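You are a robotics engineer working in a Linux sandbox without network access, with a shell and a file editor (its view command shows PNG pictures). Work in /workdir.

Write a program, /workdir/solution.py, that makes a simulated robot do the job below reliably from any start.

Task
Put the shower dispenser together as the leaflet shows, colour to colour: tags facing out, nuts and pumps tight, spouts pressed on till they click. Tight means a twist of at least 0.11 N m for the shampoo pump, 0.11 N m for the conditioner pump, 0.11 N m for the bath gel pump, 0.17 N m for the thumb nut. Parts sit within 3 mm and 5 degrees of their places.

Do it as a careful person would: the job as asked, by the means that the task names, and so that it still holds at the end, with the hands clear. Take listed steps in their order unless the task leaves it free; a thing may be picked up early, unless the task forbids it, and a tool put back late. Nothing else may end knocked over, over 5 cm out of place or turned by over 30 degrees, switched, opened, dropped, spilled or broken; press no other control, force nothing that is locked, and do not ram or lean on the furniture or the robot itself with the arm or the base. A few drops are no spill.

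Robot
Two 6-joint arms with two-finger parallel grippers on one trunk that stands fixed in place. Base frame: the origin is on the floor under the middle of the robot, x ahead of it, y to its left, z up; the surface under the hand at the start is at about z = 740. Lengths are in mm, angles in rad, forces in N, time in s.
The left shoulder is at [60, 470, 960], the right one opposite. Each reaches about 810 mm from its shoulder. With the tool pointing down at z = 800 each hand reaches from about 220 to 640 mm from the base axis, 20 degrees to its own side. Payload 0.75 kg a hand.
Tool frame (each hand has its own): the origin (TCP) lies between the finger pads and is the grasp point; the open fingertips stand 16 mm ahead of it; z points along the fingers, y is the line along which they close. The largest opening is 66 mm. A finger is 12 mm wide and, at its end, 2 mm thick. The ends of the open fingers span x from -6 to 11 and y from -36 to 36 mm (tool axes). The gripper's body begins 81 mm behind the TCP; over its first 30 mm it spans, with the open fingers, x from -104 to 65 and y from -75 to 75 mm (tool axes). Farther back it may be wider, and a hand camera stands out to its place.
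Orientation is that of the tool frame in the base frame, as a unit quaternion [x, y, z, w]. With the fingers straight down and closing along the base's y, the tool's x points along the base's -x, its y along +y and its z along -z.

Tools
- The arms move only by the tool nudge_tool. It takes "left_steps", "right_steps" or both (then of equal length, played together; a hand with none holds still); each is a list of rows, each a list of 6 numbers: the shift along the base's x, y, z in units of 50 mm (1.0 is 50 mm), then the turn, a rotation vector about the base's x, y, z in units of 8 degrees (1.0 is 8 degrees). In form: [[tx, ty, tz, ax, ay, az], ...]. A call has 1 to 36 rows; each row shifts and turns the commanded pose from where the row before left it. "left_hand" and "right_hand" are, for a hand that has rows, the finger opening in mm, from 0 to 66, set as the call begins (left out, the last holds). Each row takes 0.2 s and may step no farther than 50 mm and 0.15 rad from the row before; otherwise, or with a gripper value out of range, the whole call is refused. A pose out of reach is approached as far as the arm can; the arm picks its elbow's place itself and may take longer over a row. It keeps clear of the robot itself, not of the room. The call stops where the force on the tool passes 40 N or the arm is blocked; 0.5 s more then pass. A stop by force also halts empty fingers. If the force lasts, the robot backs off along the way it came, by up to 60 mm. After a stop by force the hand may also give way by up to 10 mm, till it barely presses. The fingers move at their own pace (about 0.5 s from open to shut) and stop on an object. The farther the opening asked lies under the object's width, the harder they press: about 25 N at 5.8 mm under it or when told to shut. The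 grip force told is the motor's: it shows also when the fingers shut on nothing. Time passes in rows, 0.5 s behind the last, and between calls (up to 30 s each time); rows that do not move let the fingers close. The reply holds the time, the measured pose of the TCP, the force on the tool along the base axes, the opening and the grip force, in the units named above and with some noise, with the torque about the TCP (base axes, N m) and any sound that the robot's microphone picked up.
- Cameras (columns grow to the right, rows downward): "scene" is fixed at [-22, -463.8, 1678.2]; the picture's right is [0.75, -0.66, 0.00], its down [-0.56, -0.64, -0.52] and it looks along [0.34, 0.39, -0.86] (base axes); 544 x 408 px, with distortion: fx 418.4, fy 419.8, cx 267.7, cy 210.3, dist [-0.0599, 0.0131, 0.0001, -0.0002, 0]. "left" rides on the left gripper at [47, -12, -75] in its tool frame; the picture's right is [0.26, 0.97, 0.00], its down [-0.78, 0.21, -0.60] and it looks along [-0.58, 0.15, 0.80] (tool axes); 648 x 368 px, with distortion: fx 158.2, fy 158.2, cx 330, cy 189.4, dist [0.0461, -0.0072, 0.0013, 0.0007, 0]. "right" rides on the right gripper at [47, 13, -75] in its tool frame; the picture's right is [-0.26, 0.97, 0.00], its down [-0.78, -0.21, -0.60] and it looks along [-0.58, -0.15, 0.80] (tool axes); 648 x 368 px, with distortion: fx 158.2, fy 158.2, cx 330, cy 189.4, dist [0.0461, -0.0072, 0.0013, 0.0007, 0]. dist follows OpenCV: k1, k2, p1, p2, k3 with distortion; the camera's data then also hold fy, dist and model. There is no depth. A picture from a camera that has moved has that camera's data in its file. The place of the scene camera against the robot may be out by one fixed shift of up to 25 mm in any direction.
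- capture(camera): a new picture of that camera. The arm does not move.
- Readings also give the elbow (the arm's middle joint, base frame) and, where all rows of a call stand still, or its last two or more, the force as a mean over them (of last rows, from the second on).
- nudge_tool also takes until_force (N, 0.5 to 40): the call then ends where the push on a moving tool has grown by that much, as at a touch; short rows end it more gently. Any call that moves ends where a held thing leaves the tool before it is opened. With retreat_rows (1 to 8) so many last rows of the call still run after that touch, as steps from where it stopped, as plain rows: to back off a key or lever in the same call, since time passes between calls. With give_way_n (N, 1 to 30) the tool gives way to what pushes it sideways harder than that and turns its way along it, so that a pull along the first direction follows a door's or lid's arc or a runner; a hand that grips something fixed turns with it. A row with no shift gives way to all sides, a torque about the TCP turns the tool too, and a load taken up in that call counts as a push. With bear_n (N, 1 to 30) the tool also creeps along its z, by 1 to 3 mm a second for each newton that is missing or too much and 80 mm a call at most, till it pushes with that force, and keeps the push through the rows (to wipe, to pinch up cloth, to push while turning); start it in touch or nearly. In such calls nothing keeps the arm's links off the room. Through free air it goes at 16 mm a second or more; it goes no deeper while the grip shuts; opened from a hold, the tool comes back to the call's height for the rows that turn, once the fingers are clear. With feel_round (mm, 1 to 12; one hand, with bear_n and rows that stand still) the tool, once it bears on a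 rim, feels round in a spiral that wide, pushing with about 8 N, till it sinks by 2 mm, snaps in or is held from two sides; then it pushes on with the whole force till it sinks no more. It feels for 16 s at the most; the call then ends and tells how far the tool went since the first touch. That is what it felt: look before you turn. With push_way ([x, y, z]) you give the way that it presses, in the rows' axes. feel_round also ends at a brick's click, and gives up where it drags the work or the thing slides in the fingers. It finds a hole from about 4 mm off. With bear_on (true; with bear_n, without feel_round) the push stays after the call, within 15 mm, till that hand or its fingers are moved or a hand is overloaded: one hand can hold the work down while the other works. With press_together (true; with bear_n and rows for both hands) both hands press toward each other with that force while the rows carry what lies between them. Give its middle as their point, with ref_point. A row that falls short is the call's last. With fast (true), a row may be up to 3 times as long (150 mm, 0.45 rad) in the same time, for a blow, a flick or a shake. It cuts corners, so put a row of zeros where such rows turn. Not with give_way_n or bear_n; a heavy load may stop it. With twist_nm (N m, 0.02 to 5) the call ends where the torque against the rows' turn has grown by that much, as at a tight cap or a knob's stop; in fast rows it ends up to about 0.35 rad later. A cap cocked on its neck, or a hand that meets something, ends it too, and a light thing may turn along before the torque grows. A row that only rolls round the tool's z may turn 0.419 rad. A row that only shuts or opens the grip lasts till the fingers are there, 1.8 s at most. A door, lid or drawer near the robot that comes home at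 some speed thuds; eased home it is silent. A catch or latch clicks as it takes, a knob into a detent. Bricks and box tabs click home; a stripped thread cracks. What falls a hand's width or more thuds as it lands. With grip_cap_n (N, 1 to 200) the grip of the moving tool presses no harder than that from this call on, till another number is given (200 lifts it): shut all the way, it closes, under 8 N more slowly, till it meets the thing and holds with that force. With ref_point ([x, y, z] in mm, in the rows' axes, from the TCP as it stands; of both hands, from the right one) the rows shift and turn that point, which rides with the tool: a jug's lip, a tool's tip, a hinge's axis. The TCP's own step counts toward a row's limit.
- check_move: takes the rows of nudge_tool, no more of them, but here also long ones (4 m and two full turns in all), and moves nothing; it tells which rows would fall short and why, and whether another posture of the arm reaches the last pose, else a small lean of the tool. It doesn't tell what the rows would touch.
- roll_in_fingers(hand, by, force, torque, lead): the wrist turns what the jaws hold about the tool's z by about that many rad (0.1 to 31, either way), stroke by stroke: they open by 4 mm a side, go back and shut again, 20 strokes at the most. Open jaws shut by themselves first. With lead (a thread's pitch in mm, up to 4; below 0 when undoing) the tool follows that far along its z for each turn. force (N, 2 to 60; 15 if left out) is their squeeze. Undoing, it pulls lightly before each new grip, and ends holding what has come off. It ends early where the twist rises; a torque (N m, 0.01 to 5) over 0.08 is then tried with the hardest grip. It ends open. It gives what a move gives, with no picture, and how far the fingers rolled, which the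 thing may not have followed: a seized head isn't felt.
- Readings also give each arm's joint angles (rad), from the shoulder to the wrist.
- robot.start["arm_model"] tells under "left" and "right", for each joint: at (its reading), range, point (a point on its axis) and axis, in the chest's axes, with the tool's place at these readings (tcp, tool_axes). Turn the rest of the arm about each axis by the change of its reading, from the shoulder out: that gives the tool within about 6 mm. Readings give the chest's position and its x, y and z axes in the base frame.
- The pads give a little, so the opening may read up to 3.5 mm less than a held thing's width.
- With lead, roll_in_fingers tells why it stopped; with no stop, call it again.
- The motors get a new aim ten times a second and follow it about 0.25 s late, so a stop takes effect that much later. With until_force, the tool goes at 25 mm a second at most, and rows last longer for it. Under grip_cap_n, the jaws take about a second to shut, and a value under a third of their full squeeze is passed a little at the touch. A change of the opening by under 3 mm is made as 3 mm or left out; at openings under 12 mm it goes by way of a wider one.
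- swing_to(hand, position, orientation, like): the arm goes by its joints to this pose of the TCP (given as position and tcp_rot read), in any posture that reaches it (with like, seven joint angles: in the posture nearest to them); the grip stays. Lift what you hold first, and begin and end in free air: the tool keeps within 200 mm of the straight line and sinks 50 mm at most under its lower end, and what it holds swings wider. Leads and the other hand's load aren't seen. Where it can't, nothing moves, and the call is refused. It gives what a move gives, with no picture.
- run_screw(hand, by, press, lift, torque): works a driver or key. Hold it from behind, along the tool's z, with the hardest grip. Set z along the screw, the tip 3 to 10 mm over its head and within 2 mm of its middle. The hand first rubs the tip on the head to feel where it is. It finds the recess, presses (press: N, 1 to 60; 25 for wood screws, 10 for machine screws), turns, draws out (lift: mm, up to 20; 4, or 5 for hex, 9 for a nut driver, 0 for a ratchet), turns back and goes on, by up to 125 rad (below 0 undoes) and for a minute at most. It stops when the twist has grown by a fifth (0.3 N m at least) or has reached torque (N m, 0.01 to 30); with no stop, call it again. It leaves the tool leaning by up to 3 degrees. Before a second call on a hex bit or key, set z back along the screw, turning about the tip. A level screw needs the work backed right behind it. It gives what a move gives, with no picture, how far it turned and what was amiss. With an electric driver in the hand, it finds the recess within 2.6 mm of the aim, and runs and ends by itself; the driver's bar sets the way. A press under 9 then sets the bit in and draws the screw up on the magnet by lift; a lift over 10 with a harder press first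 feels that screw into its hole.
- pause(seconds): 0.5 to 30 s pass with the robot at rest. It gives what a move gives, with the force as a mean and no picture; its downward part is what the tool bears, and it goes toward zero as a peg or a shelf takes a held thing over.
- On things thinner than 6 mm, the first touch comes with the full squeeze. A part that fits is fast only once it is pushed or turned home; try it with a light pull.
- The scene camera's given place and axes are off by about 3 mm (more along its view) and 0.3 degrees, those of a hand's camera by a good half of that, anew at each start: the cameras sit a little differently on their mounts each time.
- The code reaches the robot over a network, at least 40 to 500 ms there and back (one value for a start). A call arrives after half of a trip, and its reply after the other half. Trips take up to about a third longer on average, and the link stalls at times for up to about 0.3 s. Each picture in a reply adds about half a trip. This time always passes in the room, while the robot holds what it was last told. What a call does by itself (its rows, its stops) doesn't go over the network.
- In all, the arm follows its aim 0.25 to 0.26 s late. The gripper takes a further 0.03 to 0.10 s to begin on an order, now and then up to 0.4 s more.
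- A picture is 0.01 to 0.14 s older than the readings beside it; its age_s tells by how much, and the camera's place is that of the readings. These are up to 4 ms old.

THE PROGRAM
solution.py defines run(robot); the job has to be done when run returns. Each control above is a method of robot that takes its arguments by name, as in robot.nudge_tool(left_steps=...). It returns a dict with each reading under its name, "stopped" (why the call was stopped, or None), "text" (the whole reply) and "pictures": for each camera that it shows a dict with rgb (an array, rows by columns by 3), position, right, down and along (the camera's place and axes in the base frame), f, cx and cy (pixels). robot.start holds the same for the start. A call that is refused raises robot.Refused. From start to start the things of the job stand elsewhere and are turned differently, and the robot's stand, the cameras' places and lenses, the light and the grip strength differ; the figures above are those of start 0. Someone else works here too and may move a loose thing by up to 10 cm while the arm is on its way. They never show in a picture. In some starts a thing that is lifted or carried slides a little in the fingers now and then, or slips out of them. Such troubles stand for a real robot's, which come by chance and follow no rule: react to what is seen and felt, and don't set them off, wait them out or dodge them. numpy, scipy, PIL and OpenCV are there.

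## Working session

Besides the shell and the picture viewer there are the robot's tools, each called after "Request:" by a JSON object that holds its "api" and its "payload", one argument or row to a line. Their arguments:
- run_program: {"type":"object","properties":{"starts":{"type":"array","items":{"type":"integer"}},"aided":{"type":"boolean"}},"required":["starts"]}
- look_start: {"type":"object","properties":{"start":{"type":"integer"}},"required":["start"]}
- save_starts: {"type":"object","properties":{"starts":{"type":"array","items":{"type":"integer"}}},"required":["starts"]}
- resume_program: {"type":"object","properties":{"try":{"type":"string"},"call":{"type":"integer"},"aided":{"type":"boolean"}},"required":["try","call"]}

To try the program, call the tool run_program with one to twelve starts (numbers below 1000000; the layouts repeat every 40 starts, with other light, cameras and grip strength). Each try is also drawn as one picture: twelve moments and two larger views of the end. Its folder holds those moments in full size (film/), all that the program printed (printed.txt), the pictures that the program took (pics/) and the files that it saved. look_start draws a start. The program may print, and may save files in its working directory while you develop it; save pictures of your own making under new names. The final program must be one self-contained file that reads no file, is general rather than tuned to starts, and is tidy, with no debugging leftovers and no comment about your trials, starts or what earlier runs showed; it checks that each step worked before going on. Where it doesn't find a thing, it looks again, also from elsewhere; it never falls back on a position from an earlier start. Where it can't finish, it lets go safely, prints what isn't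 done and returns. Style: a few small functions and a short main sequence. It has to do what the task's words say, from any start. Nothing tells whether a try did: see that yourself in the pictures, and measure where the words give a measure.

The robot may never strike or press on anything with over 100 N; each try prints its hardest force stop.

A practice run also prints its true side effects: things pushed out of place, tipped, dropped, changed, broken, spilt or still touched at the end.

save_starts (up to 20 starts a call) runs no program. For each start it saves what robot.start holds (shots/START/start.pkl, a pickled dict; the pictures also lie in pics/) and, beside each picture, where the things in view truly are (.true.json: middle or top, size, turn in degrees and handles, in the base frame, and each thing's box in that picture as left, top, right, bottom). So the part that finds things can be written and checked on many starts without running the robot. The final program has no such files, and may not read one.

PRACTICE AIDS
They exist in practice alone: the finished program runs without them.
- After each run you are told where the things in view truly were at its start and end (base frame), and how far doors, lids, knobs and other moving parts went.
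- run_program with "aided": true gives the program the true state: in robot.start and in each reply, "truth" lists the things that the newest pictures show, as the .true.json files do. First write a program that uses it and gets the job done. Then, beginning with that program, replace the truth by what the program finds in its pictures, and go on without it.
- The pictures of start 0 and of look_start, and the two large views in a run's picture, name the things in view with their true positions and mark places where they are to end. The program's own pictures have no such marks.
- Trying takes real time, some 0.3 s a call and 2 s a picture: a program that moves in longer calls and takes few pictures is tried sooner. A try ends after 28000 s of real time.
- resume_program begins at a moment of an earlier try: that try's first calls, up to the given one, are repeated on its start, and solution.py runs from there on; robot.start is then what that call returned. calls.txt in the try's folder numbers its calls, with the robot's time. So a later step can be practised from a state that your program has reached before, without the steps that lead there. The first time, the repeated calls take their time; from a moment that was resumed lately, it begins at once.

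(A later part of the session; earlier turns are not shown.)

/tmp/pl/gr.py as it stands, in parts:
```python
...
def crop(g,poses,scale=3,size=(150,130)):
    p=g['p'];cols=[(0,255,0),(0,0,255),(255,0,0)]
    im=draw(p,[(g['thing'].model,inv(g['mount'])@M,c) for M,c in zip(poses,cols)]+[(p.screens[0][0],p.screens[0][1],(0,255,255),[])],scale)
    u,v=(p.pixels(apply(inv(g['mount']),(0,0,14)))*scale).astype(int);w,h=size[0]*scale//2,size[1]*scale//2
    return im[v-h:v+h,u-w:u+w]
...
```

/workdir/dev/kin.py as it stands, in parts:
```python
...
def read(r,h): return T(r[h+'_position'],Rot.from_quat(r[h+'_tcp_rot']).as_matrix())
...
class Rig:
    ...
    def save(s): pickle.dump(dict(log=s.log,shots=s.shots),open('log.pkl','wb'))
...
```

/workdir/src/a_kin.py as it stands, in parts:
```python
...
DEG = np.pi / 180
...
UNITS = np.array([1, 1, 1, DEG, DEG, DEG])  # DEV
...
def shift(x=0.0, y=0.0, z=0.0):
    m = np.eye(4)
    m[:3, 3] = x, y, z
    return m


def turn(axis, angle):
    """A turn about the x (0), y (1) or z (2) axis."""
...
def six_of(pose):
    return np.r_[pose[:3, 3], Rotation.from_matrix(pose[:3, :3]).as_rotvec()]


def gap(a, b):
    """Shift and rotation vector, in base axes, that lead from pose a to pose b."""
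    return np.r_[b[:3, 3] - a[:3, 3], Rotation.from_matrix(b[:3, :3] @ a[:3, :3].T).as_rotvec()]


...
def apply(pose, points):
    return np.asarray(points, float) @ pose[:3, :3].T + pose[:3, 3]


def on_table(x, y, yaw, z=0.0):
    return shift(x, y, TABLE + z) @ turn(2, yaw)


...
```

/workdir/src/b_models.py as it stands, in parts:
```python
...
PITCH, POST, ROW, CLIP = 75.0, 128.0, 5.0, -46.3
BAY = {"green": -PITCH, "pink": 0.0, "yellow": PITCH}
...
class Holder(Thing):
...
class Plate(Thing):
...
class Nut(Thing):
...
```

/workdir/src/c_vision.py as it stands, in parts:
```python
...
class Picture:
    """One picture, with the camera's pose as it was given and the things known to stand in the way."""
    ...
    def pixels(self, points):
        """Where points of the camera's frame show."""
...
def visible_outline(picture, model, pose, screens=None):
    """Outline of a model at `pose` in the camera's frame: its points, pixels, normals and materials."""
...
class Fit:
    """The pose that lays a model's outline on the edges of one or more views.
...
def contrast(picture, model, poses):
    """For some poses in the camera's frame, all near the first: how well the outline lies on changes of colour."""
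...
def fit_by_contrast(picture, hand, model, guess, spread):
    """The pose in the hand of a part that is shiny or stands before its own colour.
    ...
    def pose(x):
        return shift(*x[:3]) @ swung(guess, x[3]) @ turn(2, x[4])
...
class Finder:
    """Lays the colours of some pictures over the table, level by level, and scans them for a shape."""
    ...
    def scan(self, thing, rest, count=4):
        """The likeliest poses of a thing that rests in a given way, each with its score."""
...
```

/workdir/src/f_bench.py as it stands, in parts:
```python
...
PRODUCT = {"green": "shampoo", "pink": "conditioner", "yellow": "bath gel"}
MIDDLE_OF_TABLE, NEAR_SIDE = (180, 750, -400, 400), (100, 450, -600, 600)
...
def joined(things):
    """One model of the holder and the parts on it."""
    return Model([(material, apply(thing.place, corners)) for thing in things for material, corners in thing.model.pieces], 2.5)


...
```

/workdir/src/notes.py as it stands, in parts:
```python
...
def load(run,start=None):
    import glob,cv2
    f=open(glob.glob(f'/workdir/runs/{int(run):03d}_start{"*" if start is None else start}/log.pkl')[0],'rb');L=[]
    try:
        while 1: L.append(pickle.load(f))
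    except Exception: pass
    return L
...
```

```bash
cd /workdir/src; cat t_sp3.py; echo ------; cat data.py; echo -----; cat replay.py | head -60; echo ----; grep -n "def look" -A16 d_arm.py; grep -n "def spout_shape" -A10 b_models.py; grep -n "class Room" -A75 e_plan.py; cat notes.py
```

```text
from t_sp2 import *
K=dict(d=1,cap=.25,own=(.1,.4),at=0,k=.2,pen=.02);rows={}
for p,o in C:
    q=dense(p,o,K,spread(o))[0];g=inv(o['prior']);eye=apply(g,o['mount'][:3,3])-[0,0,15]
    key=(o['s'],o['name'][:4]);rows.setdefault(key,[round(np.arcsin(unit(eye)[2])/DEG),round(np.arctan2(eye[0],-eye[1])/DEG)]).append(f"{err(o,q):+.1f}/{err(o,o['post']):+.0f}")
for k,v in sorted(rows.items(),key=lambda kv:kv[1][0]): print(*k,*v[:7])
------
import sys; sys.path.insert(0,'/workdir/dev')
from e_plan import *
import notes,pickle
COL={'shampoo':'green','conditioner':'pink','bath gel':'yellow'}
OTHER={}
def tl(t): return t['things'] if isinstance(t,dict) else (t or [])
def true_pose(t):
    k=t['name'].split()[-1];o={'holder':shift(z=-69),'refill':shift(z=-69),'tag':shift(z=-17),'plate':shift(z=-3),'nut':shift(z=-6),'pump':shift(z=37),'spout':shift(0,13,-10),'stand':shift(z=-60)}[k]
    return shift(*t['centre'])@turn(2,t['yaw']*DEG)@turn(0,t['tilt']*DEG*(t['tilt']>20))@o
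@lru_cache(None)
def true_model(name):
    k=name.split()[-1];c=COL.get(name[:-len(k)-1]);f=globals()[k+'_shape'];return Model(f(c) if c else f(),2.5 if k=='holder' else 1.2)
class FakeArm:
    def __init__(s,side,cal): s.side=side;s.calibration=cal
def jq(side,r): return np.delete(r[side+"_joint angles"],2)*([1]*6 if side=="right" else [-1,1,1,-1,1,-1])
def load(run,start,upto=None):
    S=notes.pics(notes.load(run,start))[:upto];cal=Calibration();arms={s:FakeArm(s,cal) for s in('left','right')};P=[];T={}
    for s in S:
        p=Picture(notes.pic(s));p.cam=s['cam'];p.r=s['r'];P.append(p);p.truth=tl(s['truth'])
        for t in p.truth:
            if t['name'].split()[-1] in('holder','refill','tag','plate','nut','pump','spout'): T[(t['name'],*t['centre'])]=t
            elif t['name'] not in OTHER: OTHER[t['name']]=t
    for side,a in arms.items():
        m=[inv(forward(side,jq(side,p.r)))@p.given for p in P if p.cam==side]
        if m: a.mount=moved(m[0],np.median([gap(m[0],x) for x in m],0))
    for p in P:
        if p.cam!='scene':
            p.arm=arms[p.cam];p.q=inverse(p.cam,p.given@inv(p.arm.mount));p.opening=p.r[p.cam+'_gripper_width'];p.screens=[(fingers(round(p.opening)),inv(p.arm.mount))]
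    return P,list(T.values()),cal,arms
def calibrated(run,start):
    P,T,cal,arms=load(run,start);import os;f=f'/workdir/view/cal_{run}_{start}.npy'
    if os.path.exists(f): cal.x=np.load(f)
    else:
        H=true_pose([t for t in T if 'holder' in t['name']][0]);cal.loosen_holder(.5,H)
        for side,a in arms.items():
            ps=[p for p in P if p.cam==side]
            for p in (ps[0],ps[5],ps[6],ps[7]):
                fit=Fit([(p,np.eye(4),[])],fingers(round(p.opening)),inv(cal.mount(a)),[1.5]*3+[.003]*3,(10,6,4,3,2));cal.learn(lambda x:inv(cal.mount(a,x)),fit)
            for k,p in enumerate(ps[6:]+ps[:6]):
                p.screens=[(fingers(round(p.opening)),inv(cal.mount(a)))];ex=lambda x:inv(cal.camera(p,x))@cal.holder(x);wide=k<3
                fit=max((Fit([(p,np.eye(4),None)],HOLDER,ex(None)@shift(dx,dy),[10,10,10,.06,.06,.06],(10,8,6,4,3,2) if wide else (6,4,3,2)) for dx,dy in ([(0,0),(12,0),(-12,0),(0,12),(0,-12)] if wide else [(0,0)])),key=lambda f:f.share)
                if fit.share>.55 and fit.count>100: cal.learn(ex,fit)
                else: note('bad',fit.share,fit.count)
        np.save(f,cal.x)
    for p in P:
        if p.cam!='scene': p.pose=cal.camera(p);p.screens=[(fingers(round(p.opening)),inv(cal.mount(p.arm)))]
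        else: p.pose=p.given
    return P,T,cal,arms
STARTS=[31,18,1,9,23,26,29,34,38,14,20,22]
if __name__=='__main__':
    for s in STARTS:
        notes.STATE['f']=open(f'/tmp/cal{s}.txt','w');P,T,cal,arms=calibrated(30,s)
        for side in arms: x=cal.state(side);print(s,x[0]/DEG,x[1,1:5]/DEG,x[2]/UNITS,x[3]/UNITS)
-----
# replay.py RUN START...: runs the program against the logged replies and keeps the inputs of the close looks
import sys,os
if os.environ.get('OLD'): sys.path.insert(0,'/workdir/old/'+os.environ['OLD'])
import pickle,json,glob,notes,g_job,f_bench,cv2
from g_job import *
class Fake:
    Refused=RuntimeError
    def __init__(s,L,start): s.L=L;s.k=0;s.start=start;s.last=L[0]['r'];s.pic=-1
    def __getattr__(s,name):
        def call(**kw):
            s.k+=1;l=s.L[s.k];assert l['name']==name,(s.k,name);r=dict(l['r']);s.last=r
            if name=='capture': s.pic+=1;r['pictures']={c:{**p,'rgb':cv2.imdecode(p['rgb'],1)} for c,p in r['pictures'].items()}
            return r
        return call
g_job.checkpoint=lambda *a:None
sg=g_job.study_grip
def study_grip(bench,arm,*a):
    prior=arm.in_hand;p=sg(bench,arm,*a)
    OUT.append(dict(pic=bench.robot.pic,args=a,side=arm.side,name=arm.held.name,prior=prior,post=arm.in_hand,mount=bench.calibration.mount(arm),opening=arm.opening,tool=arm.tool(),holder=bench.calibration.holder(),H=notes.STATE.get('H')));return p
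g_job.study_grip=study_grip
run=int(sys.argv[1])
for s in sys.argv[2:]:
    L=notes.load(run,s);d=f'/workdir/runs/{run:03d}_start{s}';st=dict(L[0]['r']);OUT=[];notes.STATE['f']=open('/tmp/rp'+s,'w')
    st['pictures']={c:{**json.load(open(f'{d}/pics/000_{c}.json')),'rgb':cv2.imread(f'{d}/pics/000_{c}.png')} for c in('left','right')}
    try: g_job.run(Fake(L,st))
    except Exception as e: print(s,'ended',repr(e))
    with open(d+'/grips.pkl','wb') as f:
        for o in OUT: pickle.dump(o,f)
    print(s,len(OUT))
----
271:    def look(self):
272-        picture = Picture(self.robot.capture(camera=self.side)["pictures"][self.side])
273-        self.pictures += 1
274-        mount = inv(forward(self.side, self.q)) @ picture.given
275-        self.mount = moved(self.mount, gap(self.mount, mount) / self.pictures)
276-        self.q = inverse(self.side, picture.given @ inv(self.mount))
277-        picture.arm, picture.q = self, self.q
278-        picture.screens = [(fingers(round(self.opening)), inv(self.calibration.mount(self)))]
279-        return picture
116:def spout_shape(colour):
117-    root, bend, mouth = (apply(shift(0, -y, z) @ turn(0, tilt * DEG), lathe([(r, 0)], sides=8))
118-                         for r, y, z, tilt in ((3.3, 10, 15.8, 90), (2.8, 32.8, 15.8, 90), (2.5, 36.4, 12.2, 135)))
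119-    return [(colour, lathe([(11.4, 0.3), (11.9, 19), (11.4, 20)])), (colour, np.r_[root, bend]), (colour, np.r_[bend, mouth])]
120-
121-
122-@lru_cache(None)
123-def fingers(opening):
124-    pieces = []
125-    for s in (-1, 1):
126-        wedge = np.r_[box(-2.2, 8.4, 0.3, 2.1, 15.2, 15.2), box(20.2, 20.2, 7.3, 29.2, -45, -45), box(-29.7, -29.7, 8.5, 26.9, -57.4, -57.4)]
37:class Room:
38-    """What a hand has to keep off: the robot itself, and some things, given as (thing, pose); and the x of the table's edge."""
39-
40-    def __init__(self, poses, edge=0.0):
41-        self.poses, self.edge = poses, edge
42-        placed = [(np.eye(4), s) for s in (*PARKED_HAND.values(), ROBOT_BASE)]
43-        placed += [(pose, s) for thing, pose in poses for s in thing.solids]
44-        solids = np.array([s for _, s in placed], float)
45-        self.half, self.grown = (solids[:, 1:6:2] - solids[:, 0:6:2]) / 2, solids[:, 6]
46-        self.into = np.array([inv(pose @ shift(*c)) for (pose, _), c in zip(placed, solids[:, 0:6:2] + self.half)])
47-        self.strains = {}
48-
49-    def distances(self, points, which):
50-        into = self.into[which]
51-        out = np.maximum(abs(into[:, :3, :3] @ points.T + into[:, :3, 3:]) - self.half[which][:, :, None], 0) ** 2
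52-        return np.sqrt(np.maximum(np.sqrt(out[:, 0] + out[:, 1]) - self.grown[which][:, None], 0) ** 2 + out[:, 2])
53-
54-    def distance(self, points, side="left", cap=40.0):
55-        """How far each point is from the nearest solid, as far as one arm is concerned."""
56-        near = self.distances(points[::max(1, len(points) // 50)], slice(None)).min(1) < cap + 30
57-        near[list(PARKED_HAND).index(side)] = False
58-        return self.distances(points, near).min(0, initial=cap)
59-
60-    def clearances(self, arm, q, opening, load=None):
61-        """How far the hand, the forearm and a load (points in the tool's frame) stay from everything: two figures.
62-
63-        In the first the fingertips count as farther off than they are, since in a grasp they are meant to come close.
64-        """
65-        f = arm.calibration.trunk(arm.side) @ frames(arm.side, q + arm.calibration.bend(arm.side, q))
66-        hand = gripper_skin(2 * round(opening / 2))
67-        points = apply(f[6], hand)
68-        if points[:, 0].min() < ROBOT_BASE[1] + 50:
69-            over = np.maximum(apply(forward(arm.side, q), hand)[:, ::2] - ROBOT_BASE[1::4], 0)
70-            if norm(over, axis=1).min() < BASE_MARGIN:
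71-                return np.zeros(2)
72-        free = np.minimum(self.distance(points, arm.side, 30), points[:, 2] - TABLE)
73-        least = self.distance(np.linspace(f[2, :3, 3], f[3, :3, 3], 10), arm.side, 68).min() - 38
74-        if load is not None:
75-            points = apply(f[6], load)
76-            least = min(least, self.distance(points, arm.side).min(), points[:, 2].min() - TABLE)
77-        return np.minimum(least, [(free * np.interp(hand[:, 2], [-20, 5], [1, 5])).min(), free.min()])
78-
79-    def clearance(self, arm, q, opening):
80-        return self.clearances(arm, q, opening)[0]
81-
82-    def strain(self, arm, tool, opening, way):
83-        """What speaks against coming to a tool pose from `way` off; infinite where it cannot be done."""
84-        if not in_reach(arm, tool):
85-            return np.inf
86-        key = (arm.side, opening, (np.r_[tool.ravel(), way].round(2) + 0.0).tobytes())
87-        if key not in self.strains:
88-            self.strains[key], path, free = np.inf, [], np.inf
89-            for offset in (0 * way, way / 2, way, -3 * UP):
90-                path.append(arm.joints(shift(*offset) @ tool, MARGIN))
91-                if path[-1] is None or abs(path[-1] - path[0]).max() > 1.0:
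92-                    return np.inf
93-            for q in path[:3]:
94-                free = min(free, self.clearance(arm, q, opening))
95-                if free < 2.5:
96-                    return np.inf
97-            _, _, elbow, _, wrist, _ = np.min(path, 0)
98-            stretch = np.maximum(0, [path[0][1] - 1.1, 0.95 - path[0][2], 0.75 - elbow, 0.6 - wrist]) @ [40, 5, 8, 6]
99-            self.strains[key] = 12 / free + stretch + 0.15 * abs(path[0][[3, 5]]).sum() + leaning(tool)
100-        return self.strains[key]
101-
102-
103-def load_points(thing, pose):
104-    return apply(pose, thing.model.points[::max(1, len(thing.model.points) // 250)])
105-
106-
107-def home(arm, x=270):
108-    out = np.sign(SHOULDER[arm.side][1])
109-    return inverse(arm.side, shift(x, 500 * out, 1090) @ tool_down(-0.5 * out))
110-
111-
112-def ways_up(arm, q):
import numpy as np,time
np.set_printoptions(precision=2,suppress=True,linewidth=200)
STATE=dict(f=None,t=0,n=0,pic=-1)
def note(*a):
    s=' '.join(f'{x:.2f}' if isinstance(x,(float,np.floating)) else str(x) for x in a)
    if STATE['f']: print(f"[{STATE['n']} t{STATE['t']:.0f} p{STATE['pic']}]",s,file=STATE['f'],flush=True)
    else: print(s)
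import pickle
class Logged:
    """wraps the robot; every call and its reply go to log.pkl"""
    def __init__(s,robot):
        s._r=robot;s.start=robot.start;s.Refused=robot.Refused;s.f=open('log.pkl','wb');STATE['f']=open('notes.txt','w');s.truth={}
        s._keep('start',{},robot.start)
    def _keep(s,name,kw,r):
        import cv2
        STATE['t']=r.get('time',STATE['t'])
        if name=='capture': STATE['pic']+=1
        out={k:v for k,v in r.items() if k not in('pictures','arm_model')}
        if name=='capture': out['pictures']={c:{**p,'rgb':cv2.imencode('.png',p['rgb'],[cv2.IMWRITE_PNG_COMPRESSION,1])[1]} for c,p in r['pictures'].items()}
        pickle.dump(dict(name=name,kw=kw,r=out,n=STATE['n'],extra=STATE.pop('extra',None)),s.f);s.f.flush()
        s.last=r
    def __getattr__(s,name):
        def call(**kw):
            r=getattr(s._r,name)(**kw);STATE['n']+=1;s._keep(name,kw,r);return r
        return call
def load(run,start=None):
    import glob,cv2
    f=open(glob.glob(f'/workdir/runs/{int(run):03d}_start{"*" if start is None else start}/log.pkl')[0],'rb');L=[]
    try:
        while 1: L.append(pickle.load(f))
    except Exception: pass
    return L
def pics(L):
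    out=[];r=None
    for l in L:
        if 'time' in l['r'] and 'left_position' in l['r']: r=l['r']
        if l['name']=='capture': c=l['kw']['camera'];out.append(dict(cam=c,raw=l['r']['pictures'][c],r=r,truth=l['r'].get('truth'),n=l['n'],extra=l['extra']))
    return out
def pic(s):
    import cv2
    return {**s['raw'],'rgb':cv2.imdecode(s['raw']['rgb'],1)}
OFF={'holder':(0,0,69),'refill':(0,0,69),'tag':(0,0,17),'plate':(0,0,3),'nut':(0,0,6),'pump':(0,0,-37),'spout':(0,-13,10)}
def compare(bench,thing,pose):
    """truth minus estimate, in the holder's frame"""
    from a_kin import apply,on_table,inv,DEG,yaw_of
    T=bench.robot.last.get('truth');T=T['things'] if isinstance(T,dict) else (T or [])
    for t in T:
        if t['name']=='dispenser holder': STATE['H']=on_table(*t['centre'][:2],t['yaw']*DEG)
    c=[t for t in T if t['name']==thing.name]
    if not c or 'H' not in STATE: return ''
    L=inv(bench.calibration.holder())@pose;e=apply(L,OFF[thing.name.split()[-1]]);t=min(c,key=lambda t:np.linalg.norm(apply(inv(STATE['H']),t['centre'])-e))
    return f"TRUE {(apply(inv(STATE['H']),t['centre'])-e).round(1)} yaw {(t['yaw']-(yaw_of(STATE['H'])+yaw_of(L))/DEG+180)%360-180:.0f} tilt {t['tilt']}"
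def checkpoint(bench,part):
    r=bench.robot;bench.robot=None
    for a in bench.arms: a.robot=None
    pickle.dump((bench,STATE.get('H')),open(f"{'ck' if part else 'tk'}_{STATE['n']}.pkl",'wb'));bench.robot=r
    for a in bench.arms: a.robot=r
    if part: note('=====',part.name,'real',round(time.time()-T0))
T0=time.time()
def where(robot,name):
    from a_kin import apply,inv
    T=robot.last.get('truth');T=T['things'] if isinstance(T,dict) else (T or [])
    return ' '.join(f"<{apply(inv(STATE['H']),t['centre']).round()} t{t['tilt']}>" for t in T if t['name']==name)
```

```bash
cd /workdir/src; export OMP_NUM_THREADS=1; nproc; grep -n "ROBOT_BASE\|BASE_MARGIN" *.py | head; grep -n "class Calibration" -A70 d_arm.py | head -110; grep -n "self.mount" d_arm.py; cat > t_sa.py <<'E'
import sys,json
from g_job import *
import notes
def pic(d,k,side='right'):
    return Picture({**json.load(open(f'{d}/pics/{k}_{side}.json')),'rgb':cv2.imread(f'{d}/pics/{k}_{side}.png')[:,:,::-1]})
def three(kind, y, z):
    return [kind(f"{PRODUCT[colour]} {kind.__name__.lower()}", shift(x, y, z), colour) for colour, x in BAY.items()]
holder, plate = Holder("holder", np.eye(4)), Plate("lock plate", shift(0, ROW, 121.5))
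tags, refills, pumps, spouts = three(Tag, CLIP, 8), three(Refill, ROW, 8), three(Pump, ROW, 132), three(Spout, ROW, 158)
nuts = [Nut("thumb nut", shift(x, ROW, 127.5)) for x in (-POST, POST)]
M=joined((holder,plate,*tags,*refills,*pumps,*nuts))
def hfit(p,H):
    fr=inv(p.given)
    fits=[Fit([(p,np.eye(4),[])],M,fr@H@shift(x,y),[20]*3+[.08]*3,(10,8,6,4,3,2)) for x in(-24,-12,0,12,24) for y in (-24,-12,0,12,24)]
    f=max(fits,key=Fit.worth)
    return Fit([(p,np.eye(4),[])],M,f.pose,[20]*3+[.08]*3,(4,3,2))
if __name__=='__main__':
    d='/workdir/runs/059_start286'
    p=pic(d,812);found=Finder([p],[p.given],MIDDLE_OF_TABLE).scan(holder,np.eye(4),2)
    print([six_of(f[1])/UNITS for f in found])
E
python3 t_sa.py
```

```text
1
e_plan.py:7:ROBOT_BASE = (-300, 168, -650, 650, 0, 833, 0)
e_plan.py:8:BASE_MARGIN, MARGIN = 11.0, np.array([0.1, 0.035, 0.1, 0.1, 0.08, 0.1])
e_plan.py:42:        placed = [(np.eye(4), s) for s in (*PARKED_HAND.values(), ROBOT_BASE)]
e_plan.py:68:        if points[:, 0].min() < ROBOT_BASE[1] + 50:
e_plan.py:69:            over = np.maximum(apply(forward(arm.side, q), hand)[:, ::2] - ROBOT_BASE[1::4], 0)
e_plan.py:70:            if norm(over, axis=1).min() < BASE_MARGIN:
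final.py:1039:ROBOT_BASE = (-300, 168, -650, 650, 0, 833, 0)
final.py:1040:BASE_MARGIN, MARGIN = 11.0, np.array([0.1, 0.035, 0.1, 0.1, 0.08, 0.1])
final.py:1074:        placed = [(np.eye(4), s) for s in (*PARKED_HAND.values(), ROBOT_BASE)]
final.py:1100:        if points[:, 0].min() < ROBOT_BASE[1] + 50:
26:class Calibration:
27-    """Kalman filter over what the joint readings hide, with the holder as its landmark.
28-
29-    For each arm: six joint offsets, six droops under weight, the camera's shift and turn on its
30-    mount and the shoulder's on the trunk. Then the holder's x, y and yaw.
31-    """
32-
33-    PART = {"left": slice(0, 24), "right": slice(24, 48)}
34-
35-    def __init__(self):
36-        arm = np.r_[np.array([1.2, 1.2, 1.2, 2.5, 1.5, 2.5]) * DEG, np.array([0, 0.05, 0.1, 0.3, 0.3, 0]) * DEG,
37-                    1.7, 1.7, 2.4, [0.2 * DEG] * 3, 3, 3, 2, [0.3 * DEG] * 3]
38-        self.x = np.zeros(51)
39-        self.cov = np.diag(np.r_[arm, arm, 0, 0, 0] ** 2)
40-
41-    def state(self, side, x=None):
42-        return (self.x if x is None else x)[self.PART[side]].reshape(4, 6)
43-
44-    def holder(self, x=None):
45-        return on_table(*(self.x if x is None else x)[48:])
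46-
47-    def loosen_holder(self, by, pose=None):
48-        """Allow for the holder standing that many mm off."""
49-        self.cov[48:, 48:] += np.diag([by, by, by / 150]) ** 2
50-        if pose is not None:
51-            self.x[48:] = *pose[:2, 3], yaw_of(pose)
52-
53-    def bend(self, side, q, x=None):
54-        offsets, droops = self.state(side, x)[:2]
55-        return offsets + droops * weight_torque(q)
56-
57-    def trunk(self, side, x=None):
58-        return shift(*SHOULDER[side]) @ pose_of(self.state(side, x)[3]) @ shift(*-SHOULDER[side])
59-
60-    def tool(self, side, q, x=None):
61-        return self.trunk(side, x) @ forward(side, q + self.bend(side, q, x))
62-
63-    def mount(self, arm, x=None):
64-        return arm.mount @ pose_of(self.state(arm.side, x)[2])
65-
66-    def camera(self, picture, x=None):
67-        return self.tool(picture.arm.side, picture.q, x) @ self.mount(picture.arm, x)
68-
69-    def loosen_joints(self, side):
70-        """Allow for what the model misses from one posture to the next."""
71-        offsets = np.arange(6) + self.PART[side].start
72-        self.cov[offsets, offsets] += (0.05 * DEG) ** 2
73-
74-    def learn(self, expected, fit):
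75-        """Take in a fit in the camera's frame; expected(x) is the pose that a state foretells for it.
76-
77-        A miss that is too large to be the arm's is put down to the holder having been moved.
78-        """
79-        def miss(x):
80-            return six_of(inv(fit.pose) @ expected(x))
81-        noise = inv(fit.information + np.eye(6) * 1e-6) * 3 + np.diag(np.r_[[0.3] * 3, [0.1 * DEG] * 3] ** 2)
82-        x = self.x
83-        for _ in range(3):
84-            now = miss(x)
85-            slopes = np.array([(miss(x + e * 1e-5) - now) / 1e-5 for e in np.eye(len(x))]).T
86-            if x is self.x: surprise = now @ inv(slopes @ self.cov @ slopes.T + noise) @ now  # DEV
87-            if x is self.x and now @ inv(slopes @ self.cov @ slopes.T + noise) @ now > 35:
88-                self.loosen_holder(norm(now * [1, 1, 0, 0, 0, 150]))
89-            gain = self.cov @ slopes.T @ inv(slopes @ self.cov @ slopes.T + noise)
90-            x = self.x - gain @ (now + slopes @ (self.x - x))
91-        note('learn', fit.share, fit.count, 'before', miss(self.x) / UNITS, 'holder', x[48:] / [1, 1, DEG], 'chi', round(surprise))  # DEV
92-        self.x, self.cov = x, self.cov - gain @ slopes @ self.cov
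93-
94-
95-class Arm:
96-    """Moves one arm through joint angles, allowing for the slack that friction leaves in each joint."""
67:        return self.tool(picture.arm.side, picture.q, x) @ self.mount(picture.arm, x)
104:        self.mount = inv(forward(side, self.q)) @ Picture(robot.start["pictures"][side]).given
275:        self.mount = moved(self.mount, gap(self.mount, mount) / self.pictures)
276:        self.q = inverse(self.side, picture.given @ inv(self.mount))
[array([ 426.  , -244.  ,  740.  ,    0.  ,    0.  ,  -16.23]), array([ 492.  , -262.  ,  740.  ,    0.  ,    0.  ,  -20.32])]
```

View /workdir/runs/059_start286/film.png

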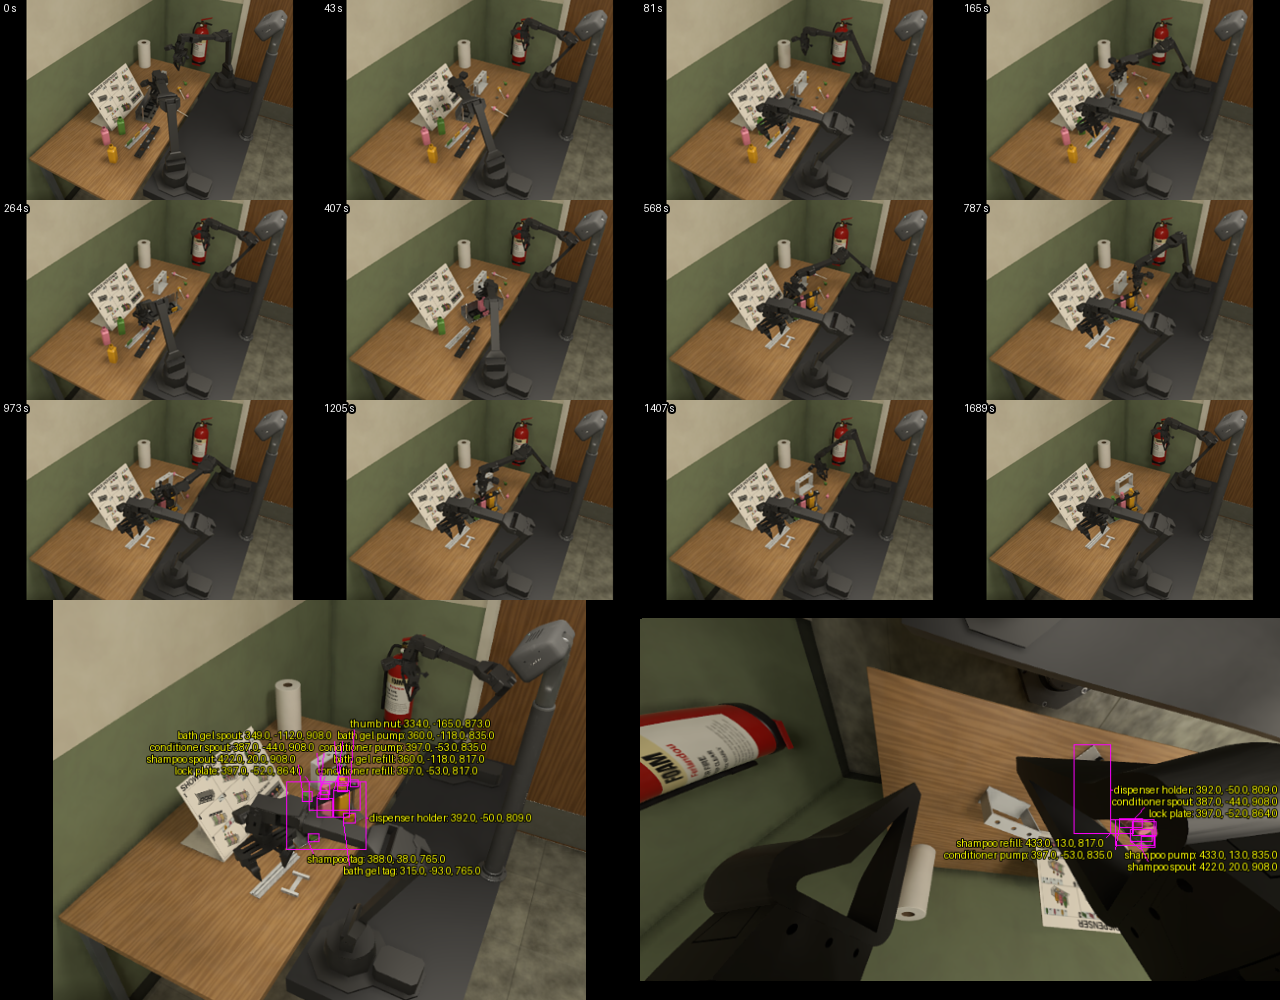

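```bash
cd /workdir/src; export OMP_NUM_THREADS=1; cat > t_sa2.py <<'E'
from t_sa import *
from PIL import Image, ImageDraw
d='/workdir/runs/059_start286';H=on_table(392,-50,-119*DEG)
ks=[795,804,812,832,850,885,895,902]
W=Image.new('RGB',(4*480,2*480))
for i,k in enumerate(ks):
    p=pic(d,k);f=hfit(p,H);out=[]
    for s in spouts:
        g=s.place;r=fit_by_contrast(p,f.pose,s.model,g,[1.5,1.5,.7,0,.15]);out.append((gap(g,r)/UNITS)[[0,1,2,5]])
        if 'cond' in s.name: R=r;S=s
    prof=contrast(p,S.model,[f.pose@shift(*R[:3,3])@turn(2,a*DEG) for a in [0]+list(range(-16,17,2))])[1:]
    print(k,round(f.share,2),f.count,*out);print('   ',(prof*100).round().astype(int))
    c=p.pixels(apply(f.pose@R,[(0,-13,15)]))[0];x0,y0=int(c[0]-40),int(c[1]-40)
    im=Image.fromarray(p.rgb).crop((x0,y0,x0+80,y0+80)).resize((480,480),Image.BICUBIC);dr=ImageDraw.Draw(im)
    _,uv,_,_=visible_outline(p,S.model,f.pose@R)
    for u,v in (uv-[x0,y0]+.5)*6: dr.ellipse((u-1,v-1,u+1,v+1),fill='cyan')
    dr.text((4,4),str(k),fill='yellow');W.paste(im,(480*(i%4),480*(i//4)))
W.save('/tmp/sa.png')
E
python3 t_sa2.py
```

```text
795 0.65 743 [-0.2   0.05  0.05 -1.49] [-2.17 -6.08  0.54 17.18] [-8.92 -2.91 -2.67 -1.19]
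    [41 42 42 41 43 41 43 44 44 45 50 52 50 50 52 54 56]
804 0.6 717 [-0.1  -0.17 -0.07 -1.04] [-2.19  0.95  0.44 -0.85] [-0.75 -1.44 -0.45 -2.02]
    [51 52 50 48 53 54 64 71 74 68 60 54 49 51 50 50 47]
812 0.66 800 [-1.04  2.21 -1.82 39.67] [ -0.58  -0.02  -0.08 -11.65] [ -2.62  -2.05  -1.27 -26.04]
    [70 75 76 71 58 58 62 64 64 61 62 60 59 58 60 63 64]
832 0.66 607 [ 0.06  0.22 -0.01  0.46] [ -0.84   0.57  -0.24 -10.59] [ 1.83  8.58  0.36 14.77]
    [65 69 74 75 74 72 68 63 58 52 51 50 49 48 49 49 48]
850 0.65 594 [ 0.02  0.04 -0.02  0.13] [-0.47  0.55 -0.08 -7.3 ] [2.31 5.06 0.98 7.23]
    [59 61 62 61 63 63 60 56 55 53 52 52 51 52 51 50 50]
885 0.63 566 [ 0.04  0.23 -0.01  0.68] [ -0.2    0.64  -0.04 -10.39] [  0.03   7.49   1.5  -27.96]
    [57 67 73 74 69 68 64 59 56 50 49 48 49 47 46 45 44]
895 0.6 556 [ 0.04 -0.47 -0.29  0.81] [ 0.63  0.1  -0.2  -7.71] [-0.4   0.51 -0.05  0.84]
    [53 60 68 72 74 69 62 57 56 55 56 54 51 50 51 48 47]
902 0.58 666 [-1.64  0.21  0.5  -1.21] [ 3.87  1.32 -0.24 36.35] [ 0.38 -1.04 -0.18 -2.24]
    [30 30 30 30 29 29 29 29 29 30 30 30 31 32 33 34 34]
```

View /tmp/sa.png

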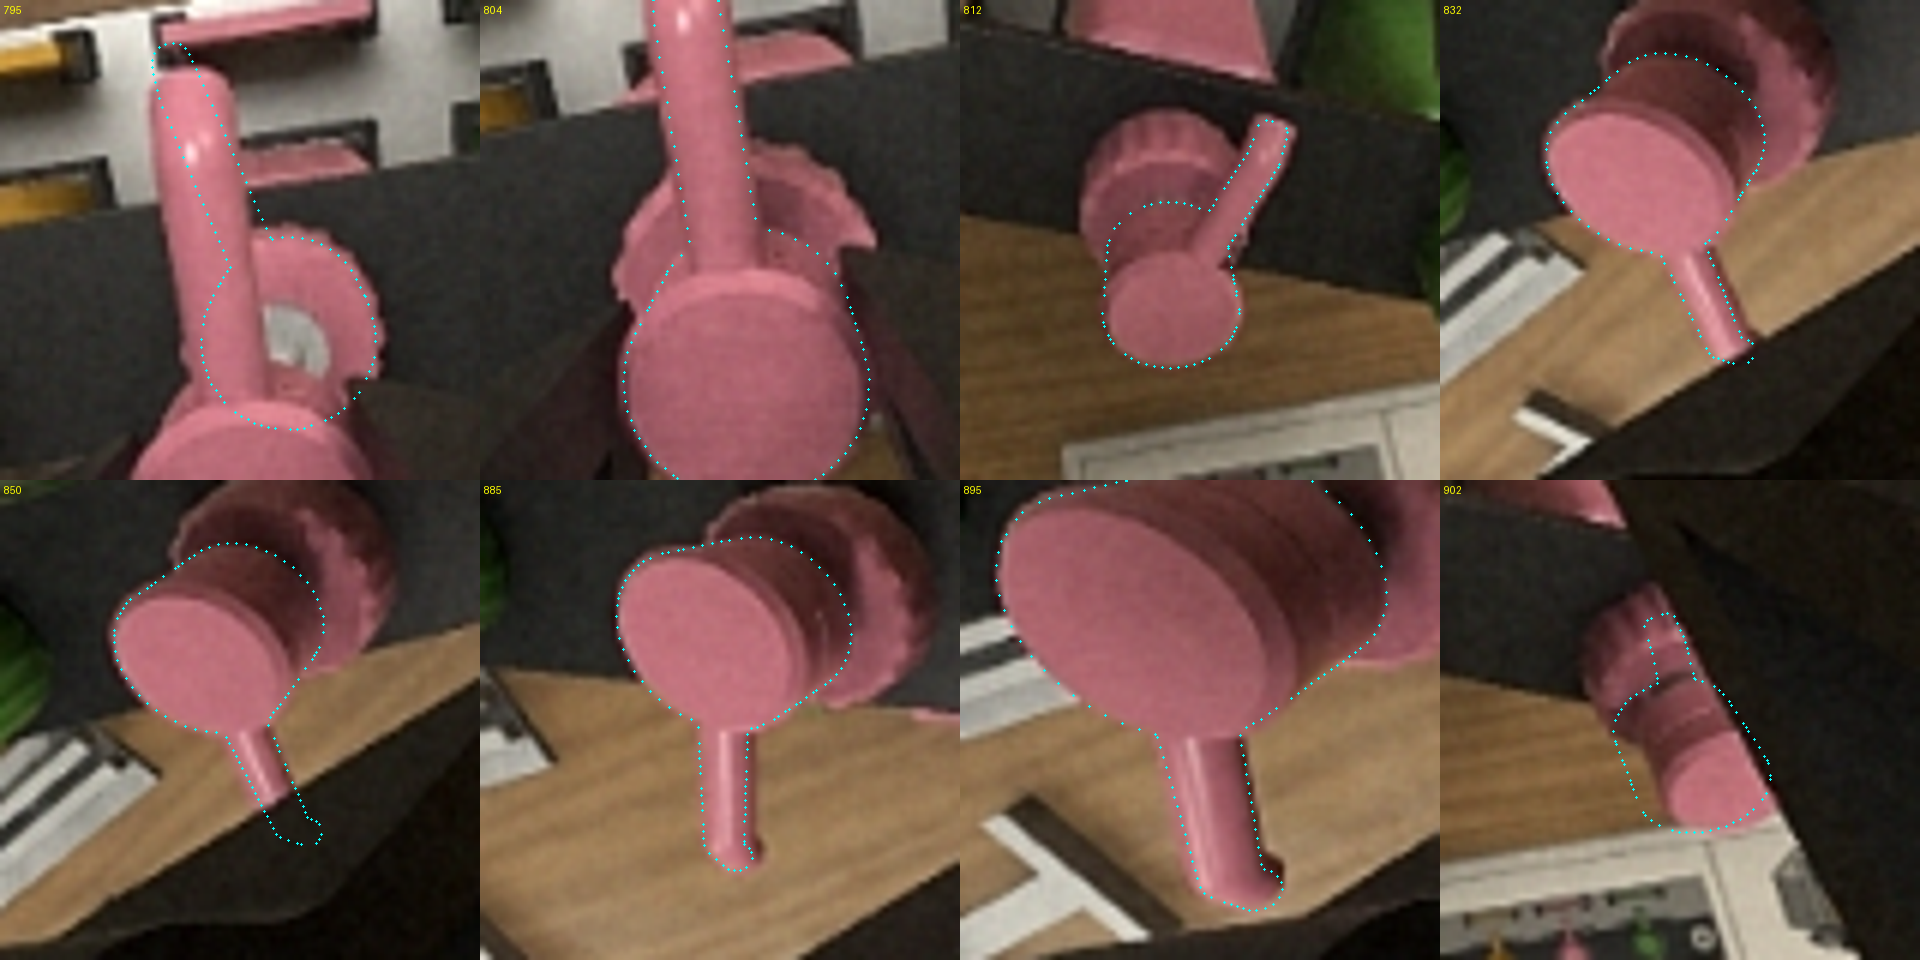

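```bash
cd /workdir/src; export OMP_NUM_THREADS=1; grep -n "twists" b_models.py; grep -n "def swing" -A22 d_arm.py; grep -n "def follow" -A40 d_arm.py; grep -n "def go" -A12 d_arm.py; cat > t_th.py <<'E'
import notes,re,sys,numpy as np
for s in sys.argv[1:]:
    L=notes.load(58,s);txt=open(f'/workdir/runs/058_start{s}/notes.txt').read().split('\n');name=None
    for i,l in enumerate(txt):
        if '=====' in l: name=l.split('===== ')[1].split(' real')[0]
        if ' screwed ' in l and 'pump' in name:
            n=int(l[1:].split()[0]);print(s,name)
            for k in range(n-13,n+2):
                r=L[k]['r'];T=r.get('truth');T=T['things'] if isinstance(T,dict) else (T or [])
                y={t['name']:t['yaw'] for t in T}
                if L[k]['name']!='nudge_tool': continue
                side='left' if 'left_steps' in L[k]['kw'] else 'right'
                if 'twist_nm' in L[k]['kw'] or k>=n: print('   ',k,L[k]['kw'].get('twist_nm'),'pump',y.get(name),'refill',y.get(name.replace('pump','refill')),'holder',y.get('dispenser holder'),r[side+'_moment'],r[side+'_grasp_force'],str(r['stopped'])[:70])
E
python3 t_th.py 240 262 264
```

```text
247:    thread, pitch, twists, hold = 6.0, 1.0, (0.13, 0.23), (12, 24)
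269:    thread, pitch, twists, hold = 6.0, 3.0, (0.11, 0.17), (11, 33)
221:    def swing(self, axis, grip, first, last, step, **options):
222-        """Carry a grip round the z of `axis` from one angle to another."""
223-        path, aims = self.path([axis @ turn(2, a) @ grip for a in np.linspace(first, last, int(abs(last - first) / step) + 2)]), []
224-        for a, b in zip(path, path[1:]):
225-            self.heading = np.clip((b - a) / step / 0.02, -1, 1)
226-            aims.append(self.aim_for(b))
227-        self.send(aims, **options)
228-
229-    def angle_round(self, axis, grip, first, last):
230-        """At which angle of a swing the tool stands."""
231-        angles = np.linspace(first, last, 25)
232-        paths = [(self.joints(axis @ turn(2, a) @ grip, -0.1), a) for a in angles]
233-        near = min((norm(q - self.q), a) for q, a in paths if q is not None)[1]
234-        return near + yaw_of(inv(axis @ turn(2, near)) @ self.tool() @ inv(grip))
235-
236-    def outward(self):
237-        """The level directions away from the shoulder and round it."""
238-        out = unit((self.tool()[:3, 3] - SHOULDER[self.side]) * [1, 1, 0])
239-        return out, np.cross(UP, out)
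240-
241-    def rake(self, tool, size, rock):
242-        """Bear down and zigzag across a pose, away from the shoulder: that way the joints leave the hand free to drop."""
243-        (out, aside), phases = self.outward(), np.r_[0, 0, np.linspace(0, 7 * np.pi, 29)]
176:    def follow(self, path, push=None, **options):
177-        """Go through joint readings, one a row: in touch with a push (N), or in free air, which tells more about the slack."""
178-        start, aims = self.q, []
179-        for a, b, force in zip([start, *path], path, np.broadcast_to(0 if push is None else push, (len(path), 3))):
180-            self.heading = np.where(abs(b - a) > 2e-4, np.sign(b - a), self.heading)
181-            aims.append(self.aim_for(b) + force @ jacobian(self.side, b)[:3] / STIFFNESS)
182-        self.send(aims + aims[-1:], **options)
183-        if push is None:
184-            if self.short_of(path[-1]) > 12:
185-                self.send([self.aim] * 2)
186-                note('late', gap(self.tool(path[-1]), self.tool()) / UNITS)  # DEV
187-            if self.short_of(path[-1]) > 20:
188-                self.relax()
189-                raise Stopped(f"the {self.side} arm was held up")
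190-            travel = min(abs(self.q - start).max(), 0.5)
191-            for j, (lag, play) in enumerate(zip(self.aim - self.q - self.sag(self.q), self.play(self.q))):
192-                cov = self.slack_cov[j] + np.diag([play * 0.15, 0.03]) ** 2 * (travel + 0.05)
193-                h = np.array([1, self.heading[j] * play])
194-                gain = cov @ h / (h @ cov @ h + JITTER[j] ** 2)
195-                self.slack[j] += gain * (lag - h @ self.slack[j])
196-                self.slack_cov[j] = cov - np.outer(gain, h @ cov)
197-
198-    def sweep(self, a, b, step=42.0, straight=False):
199-        """Joint readings from a to b, evenly spaced in the joints or along the tool's straight way."""
200-        if straight:
201-            path = [self.joints(tool, -0.03) for tool in line(self.tool(a), self.tool(b), step)]
202-            return None if any(q is None for q in path) or abs(np.diff([a, *path], axis=0)).max() > 0.3 else path
203-        tools = [forward(self.side, a + (b - a) * t) for t in np.linspace(0, 1, 7)]
204-        fastest = max(max(norm(g[:3]), norm(g[3:]) * 330) for g in map(gap, tools, tools[1:])) * 6
205-        return list(np.linspace(a, b, int(fastest / step) + 2)[1:])
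206-
207-    def go(self, goal, step=25.0, push=None):
208-        """Go straight to a pose; with a push (N), bear down with that much at the end."""
209-        path = self.path(line(self.tool(), goal, step))
210-        self.follow(path, None if push is None else np.linspace(0, -push * UP, len(path) + 1)[1:])
211-
212-    def settle(self, goal, within=0.8, tries=4):
213-        """Correct till the tool is that near to a pose."""
214-        for k in range(tries):
215-            miss = gap(self.tool(), goal)
216-            if norm(miss * [1, 1, 0.4, 30, 30, 30]) < within:
207:    def go(self, goal, step=25.0, push=None):
208-        """Go straight to a pose; with a push (N), bear down with that much at the end."""
209-        path = self.path(line(self.tool(), goal, step))
210-        self.follow(path, None if push is None else np.linspace(0, -push * UP, len(path) + 1)[1:])
211-
212-    def settle(self, goal, within=0.8, tries=4):
213-        """Correct till the tool is that near to a pose."""
214-        for k in range(tries):
215-            miss = gap(self.tool(), goal)
216-            if norm(miss * [1, 1, 0.4, 30, 30, 30]) < within:
217-                break
218-            self.go(goal)
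219-        note('settle', k, gap(self.tool(), goal) / [1, 1, 1, DEG, DEG, DEG])  # DEV
240 bath gel pump
    512 0.11 pump -47.0 refill -124.0 holder -34.0 [-0.03, -0.02, 0.08] 32.9 None
    517 0.11 pump -114.0 refill -123.0 holder -34.0 [0.07, -0.08, -0.02] 33.0 stopped in row 9 (right hand): the torque grew by the amount asked; th
    522 0.17 pump -134.0 refill -126.0 holder -34.0 [0.09, -0.11, 0.0] 32.5 stopped in row 10 (right hand): the torque grew by the amount asked; t
    523 None pump -134.0 refill -126.0 holder -34.0 [0.07, -0.13, -0.01] 0.0 None
    524 None pump -134.0 refill -126.0 holder -34.0 [0.15, -0.09, 0.03] 0.0 None
240 shampoo pump
    585 0.11 pump 54.0 refill -125.0 holder -34.0 [0.35, 0.09, 0.01] 33.1 None
    589 0.11 pump -30.0 refill -122.0 holder -34.0 [0.0, -0.02, -0.01] 33.2 stopped in row 12 (left hand): the torque grew by the amount asked; th
    594 0.17 pump -38.0 refill -126.0 holder -34.0 [0.05, 0.08, 0.08] 33.2 stopped in row 5 (left hand): the torque grew by the amount asked; the
    595 None pump -38.0 refill -126.0 holder -34.0 [0.1, 0.0, 0.02] 0.2 None
    596 None pump -38.0 refill -126.0 holder -34.0 [-0.16, -0.1, -0.05] 0.1 None
240 conditioner pump
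    652 0.11 pump -115.0 refill -126.0 holder -34.0 [0.15, 0.01, 0.01] 33.1 None
    656 0.11 pump 166.0 refill -121.0 holder -34.0 [0.05, -0.09, -0.2] 33.1 stopped in row 13 (right hand): the torque grew by the amount asked; t
    661 0.17 pump 159.0 refill -126.0 holder -34.0 [0.09, -0.05, -0.06] 32.5 stopped in row 4 (right hand): the torque grew by the amount asked; th
    662 None pump 159.0 refill -125.0 holder -34.0 [0.12, -0.04, 0.0] 0.0 None
    663 None pump 159.0 refill -125.0 holder -34.0 [0.11, -0.14, -0.06] 0.1 None
262 shampoo pump
    513 0.11 pump 172.0 refill 86.0 holder -92.0 [-0.24, 0.0, 0.02] 24.2 None
    518 0.11 pump 90.0 refill 90.0 holder -92.0 [-0.12, -0.06, -0.06] 24.5 stopped in row 13 (left hand): the torque grew by the amount asked; th
    523 0.17 pump 79.0 refill 86.0 holder -92.0 [-0.03, -0.09, 0.0] 23.4 stopped in row 6 (left hand): the torque grew by the amount asked; the
    524 None pump 79.0 refill 86.0 holder -92.0 [-0.08, -0.02, 0.01] 0.2 None
    525 None pump 79.0 refill 86.0 holder -92.0 [-0.11, -0.11, -0.04] 0.1 None
262 conditioner pump
    580 0.11 pump 179.0 refill -4.0 holder -92.0 [-0.21, -0.03, 0.03] 23.9 None
    584 0.11 pump 96.0 refill 0.0 holder -92.0 [0.13, 0.1, -0.02] 24.2 stopped in row 12 (left hand): the torque grew by the amount asked; th
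    589 0.17 pump 87.0 refill -3.0 holder -92.0 [-0.19, -0.05, -0.02] 23.6 stopped in row 8 (left hand): the torque grew by the amount asked; the
    590 None pump 87.0 refill -3.0 holder -92.0 [0.12, 0.09, -0.03] 0.1 None
    591 None pump 87.0 refill -3.0 holder -92.0 [-0.15, -0.07, 0.0] 0.1 None
262 bath gel pump
    646 0.11 pump -96.0 refill -4.0 holder -92.0 [-0.13, 0.02, -0.01] 24.3 None
    651 0.11 pump 177.0 refill 1.0 holder -92.0 [-0.2, -0.13, -0.21] 24.1 stopped in row 14 (left hand): the torque grew by the amount asked; th
    656 0.17 pump 174.0 refill -3.0 holder -92.0 [-0.05, 0.12, -0.01] 23.6 stopped in row 4 (left hand): the torque grew by the amount asked; the
    657 None pump 174.0 refill -2.0 holder -92.0 [0.07, 0.05, 0.05] 0.1 None
    658 None pump 174.0 refill -2.0 holder -92.0 [-0.16, -0.05, 0.0] 0.1 None
264 shampoo pump
    462 0.11 pump -178.0 refill 86.0 holder -91.0 [0.12, 0.15, 0.05] 30.9 None
    467 0.11 pump 99.0 refill 91.0 holder -91.0 [0.09, 0.05, -0.05] 32.6 stopped in row 13 (left hand): the torque grew by the amount asked; th
    472 0.17 pump 94.0 refill 89.0 holder -91.0 [-0.22, -0.14, 0.01] 32.7 stopped in row 4 (left hand): the torque grew by the amount asked; the
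    473 None pump 94.0 refill 89.0 holder -91.0 [0.04, 0.07, 0.01] 0.0 None
    474 None pump 94.0 refill 89.0 holder -91.0 [0.13, 0.1, 0.06] 0.1 None
264 conditioner pump
    544 0.11 pump -17.0 refill 87.0 holder -91.0 [0.11, 0.06, 0.0] 32.9 None
    550 0.11 pump -99.0 refill 89.0 holder -91.0 [-0.1, 0.08, 0.02] 33.3 stopped in row 12 (right hand): the torque grew by the amount asked; t
    555 0.17 pump -104.0 refill 88.0 holder -91.0 [-0.22, 0.16, -0.02] 33.2 stopped in row 4 (right hand): the torque grew by the amount asked; th
    556 None pump -103.0 refill 88.0 holder -91.0 [0.15, -0.07, -0.01] 0.1 None
    557 None pump -103.0 refill 88.0 holder -91.0 [0.13, -0.11, 0.04] 0.1 None
264 bath gel pump
    618 0.11 pump -140.0 refill -3.0 holder -91.0 [0.11, 0.05, 0.02] 32.5 None
    623 0.11 pump 132.0 refill -2.0 holder -91.0 [-0.11, 0.12, -0.09] 33.1 stopped in row 12 (right hand): the torque grew by the amount asked; t
    628 0.17 pump 128.0 refill -3.0 holder -91.0 [-0.02, 0.08, -0.04] 32.8 stopped in row 4 (right hand): the torque grew by the amount asked; th
    629 None pump 128.0 refill -3.0 holder -91.0 [-0.04, 0.11, -0.02] 0.1 None
    630 None pump 128.0 refill -3.0 holder -91.0 [0.07, -0.11, -0.04] 0.0 None
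```

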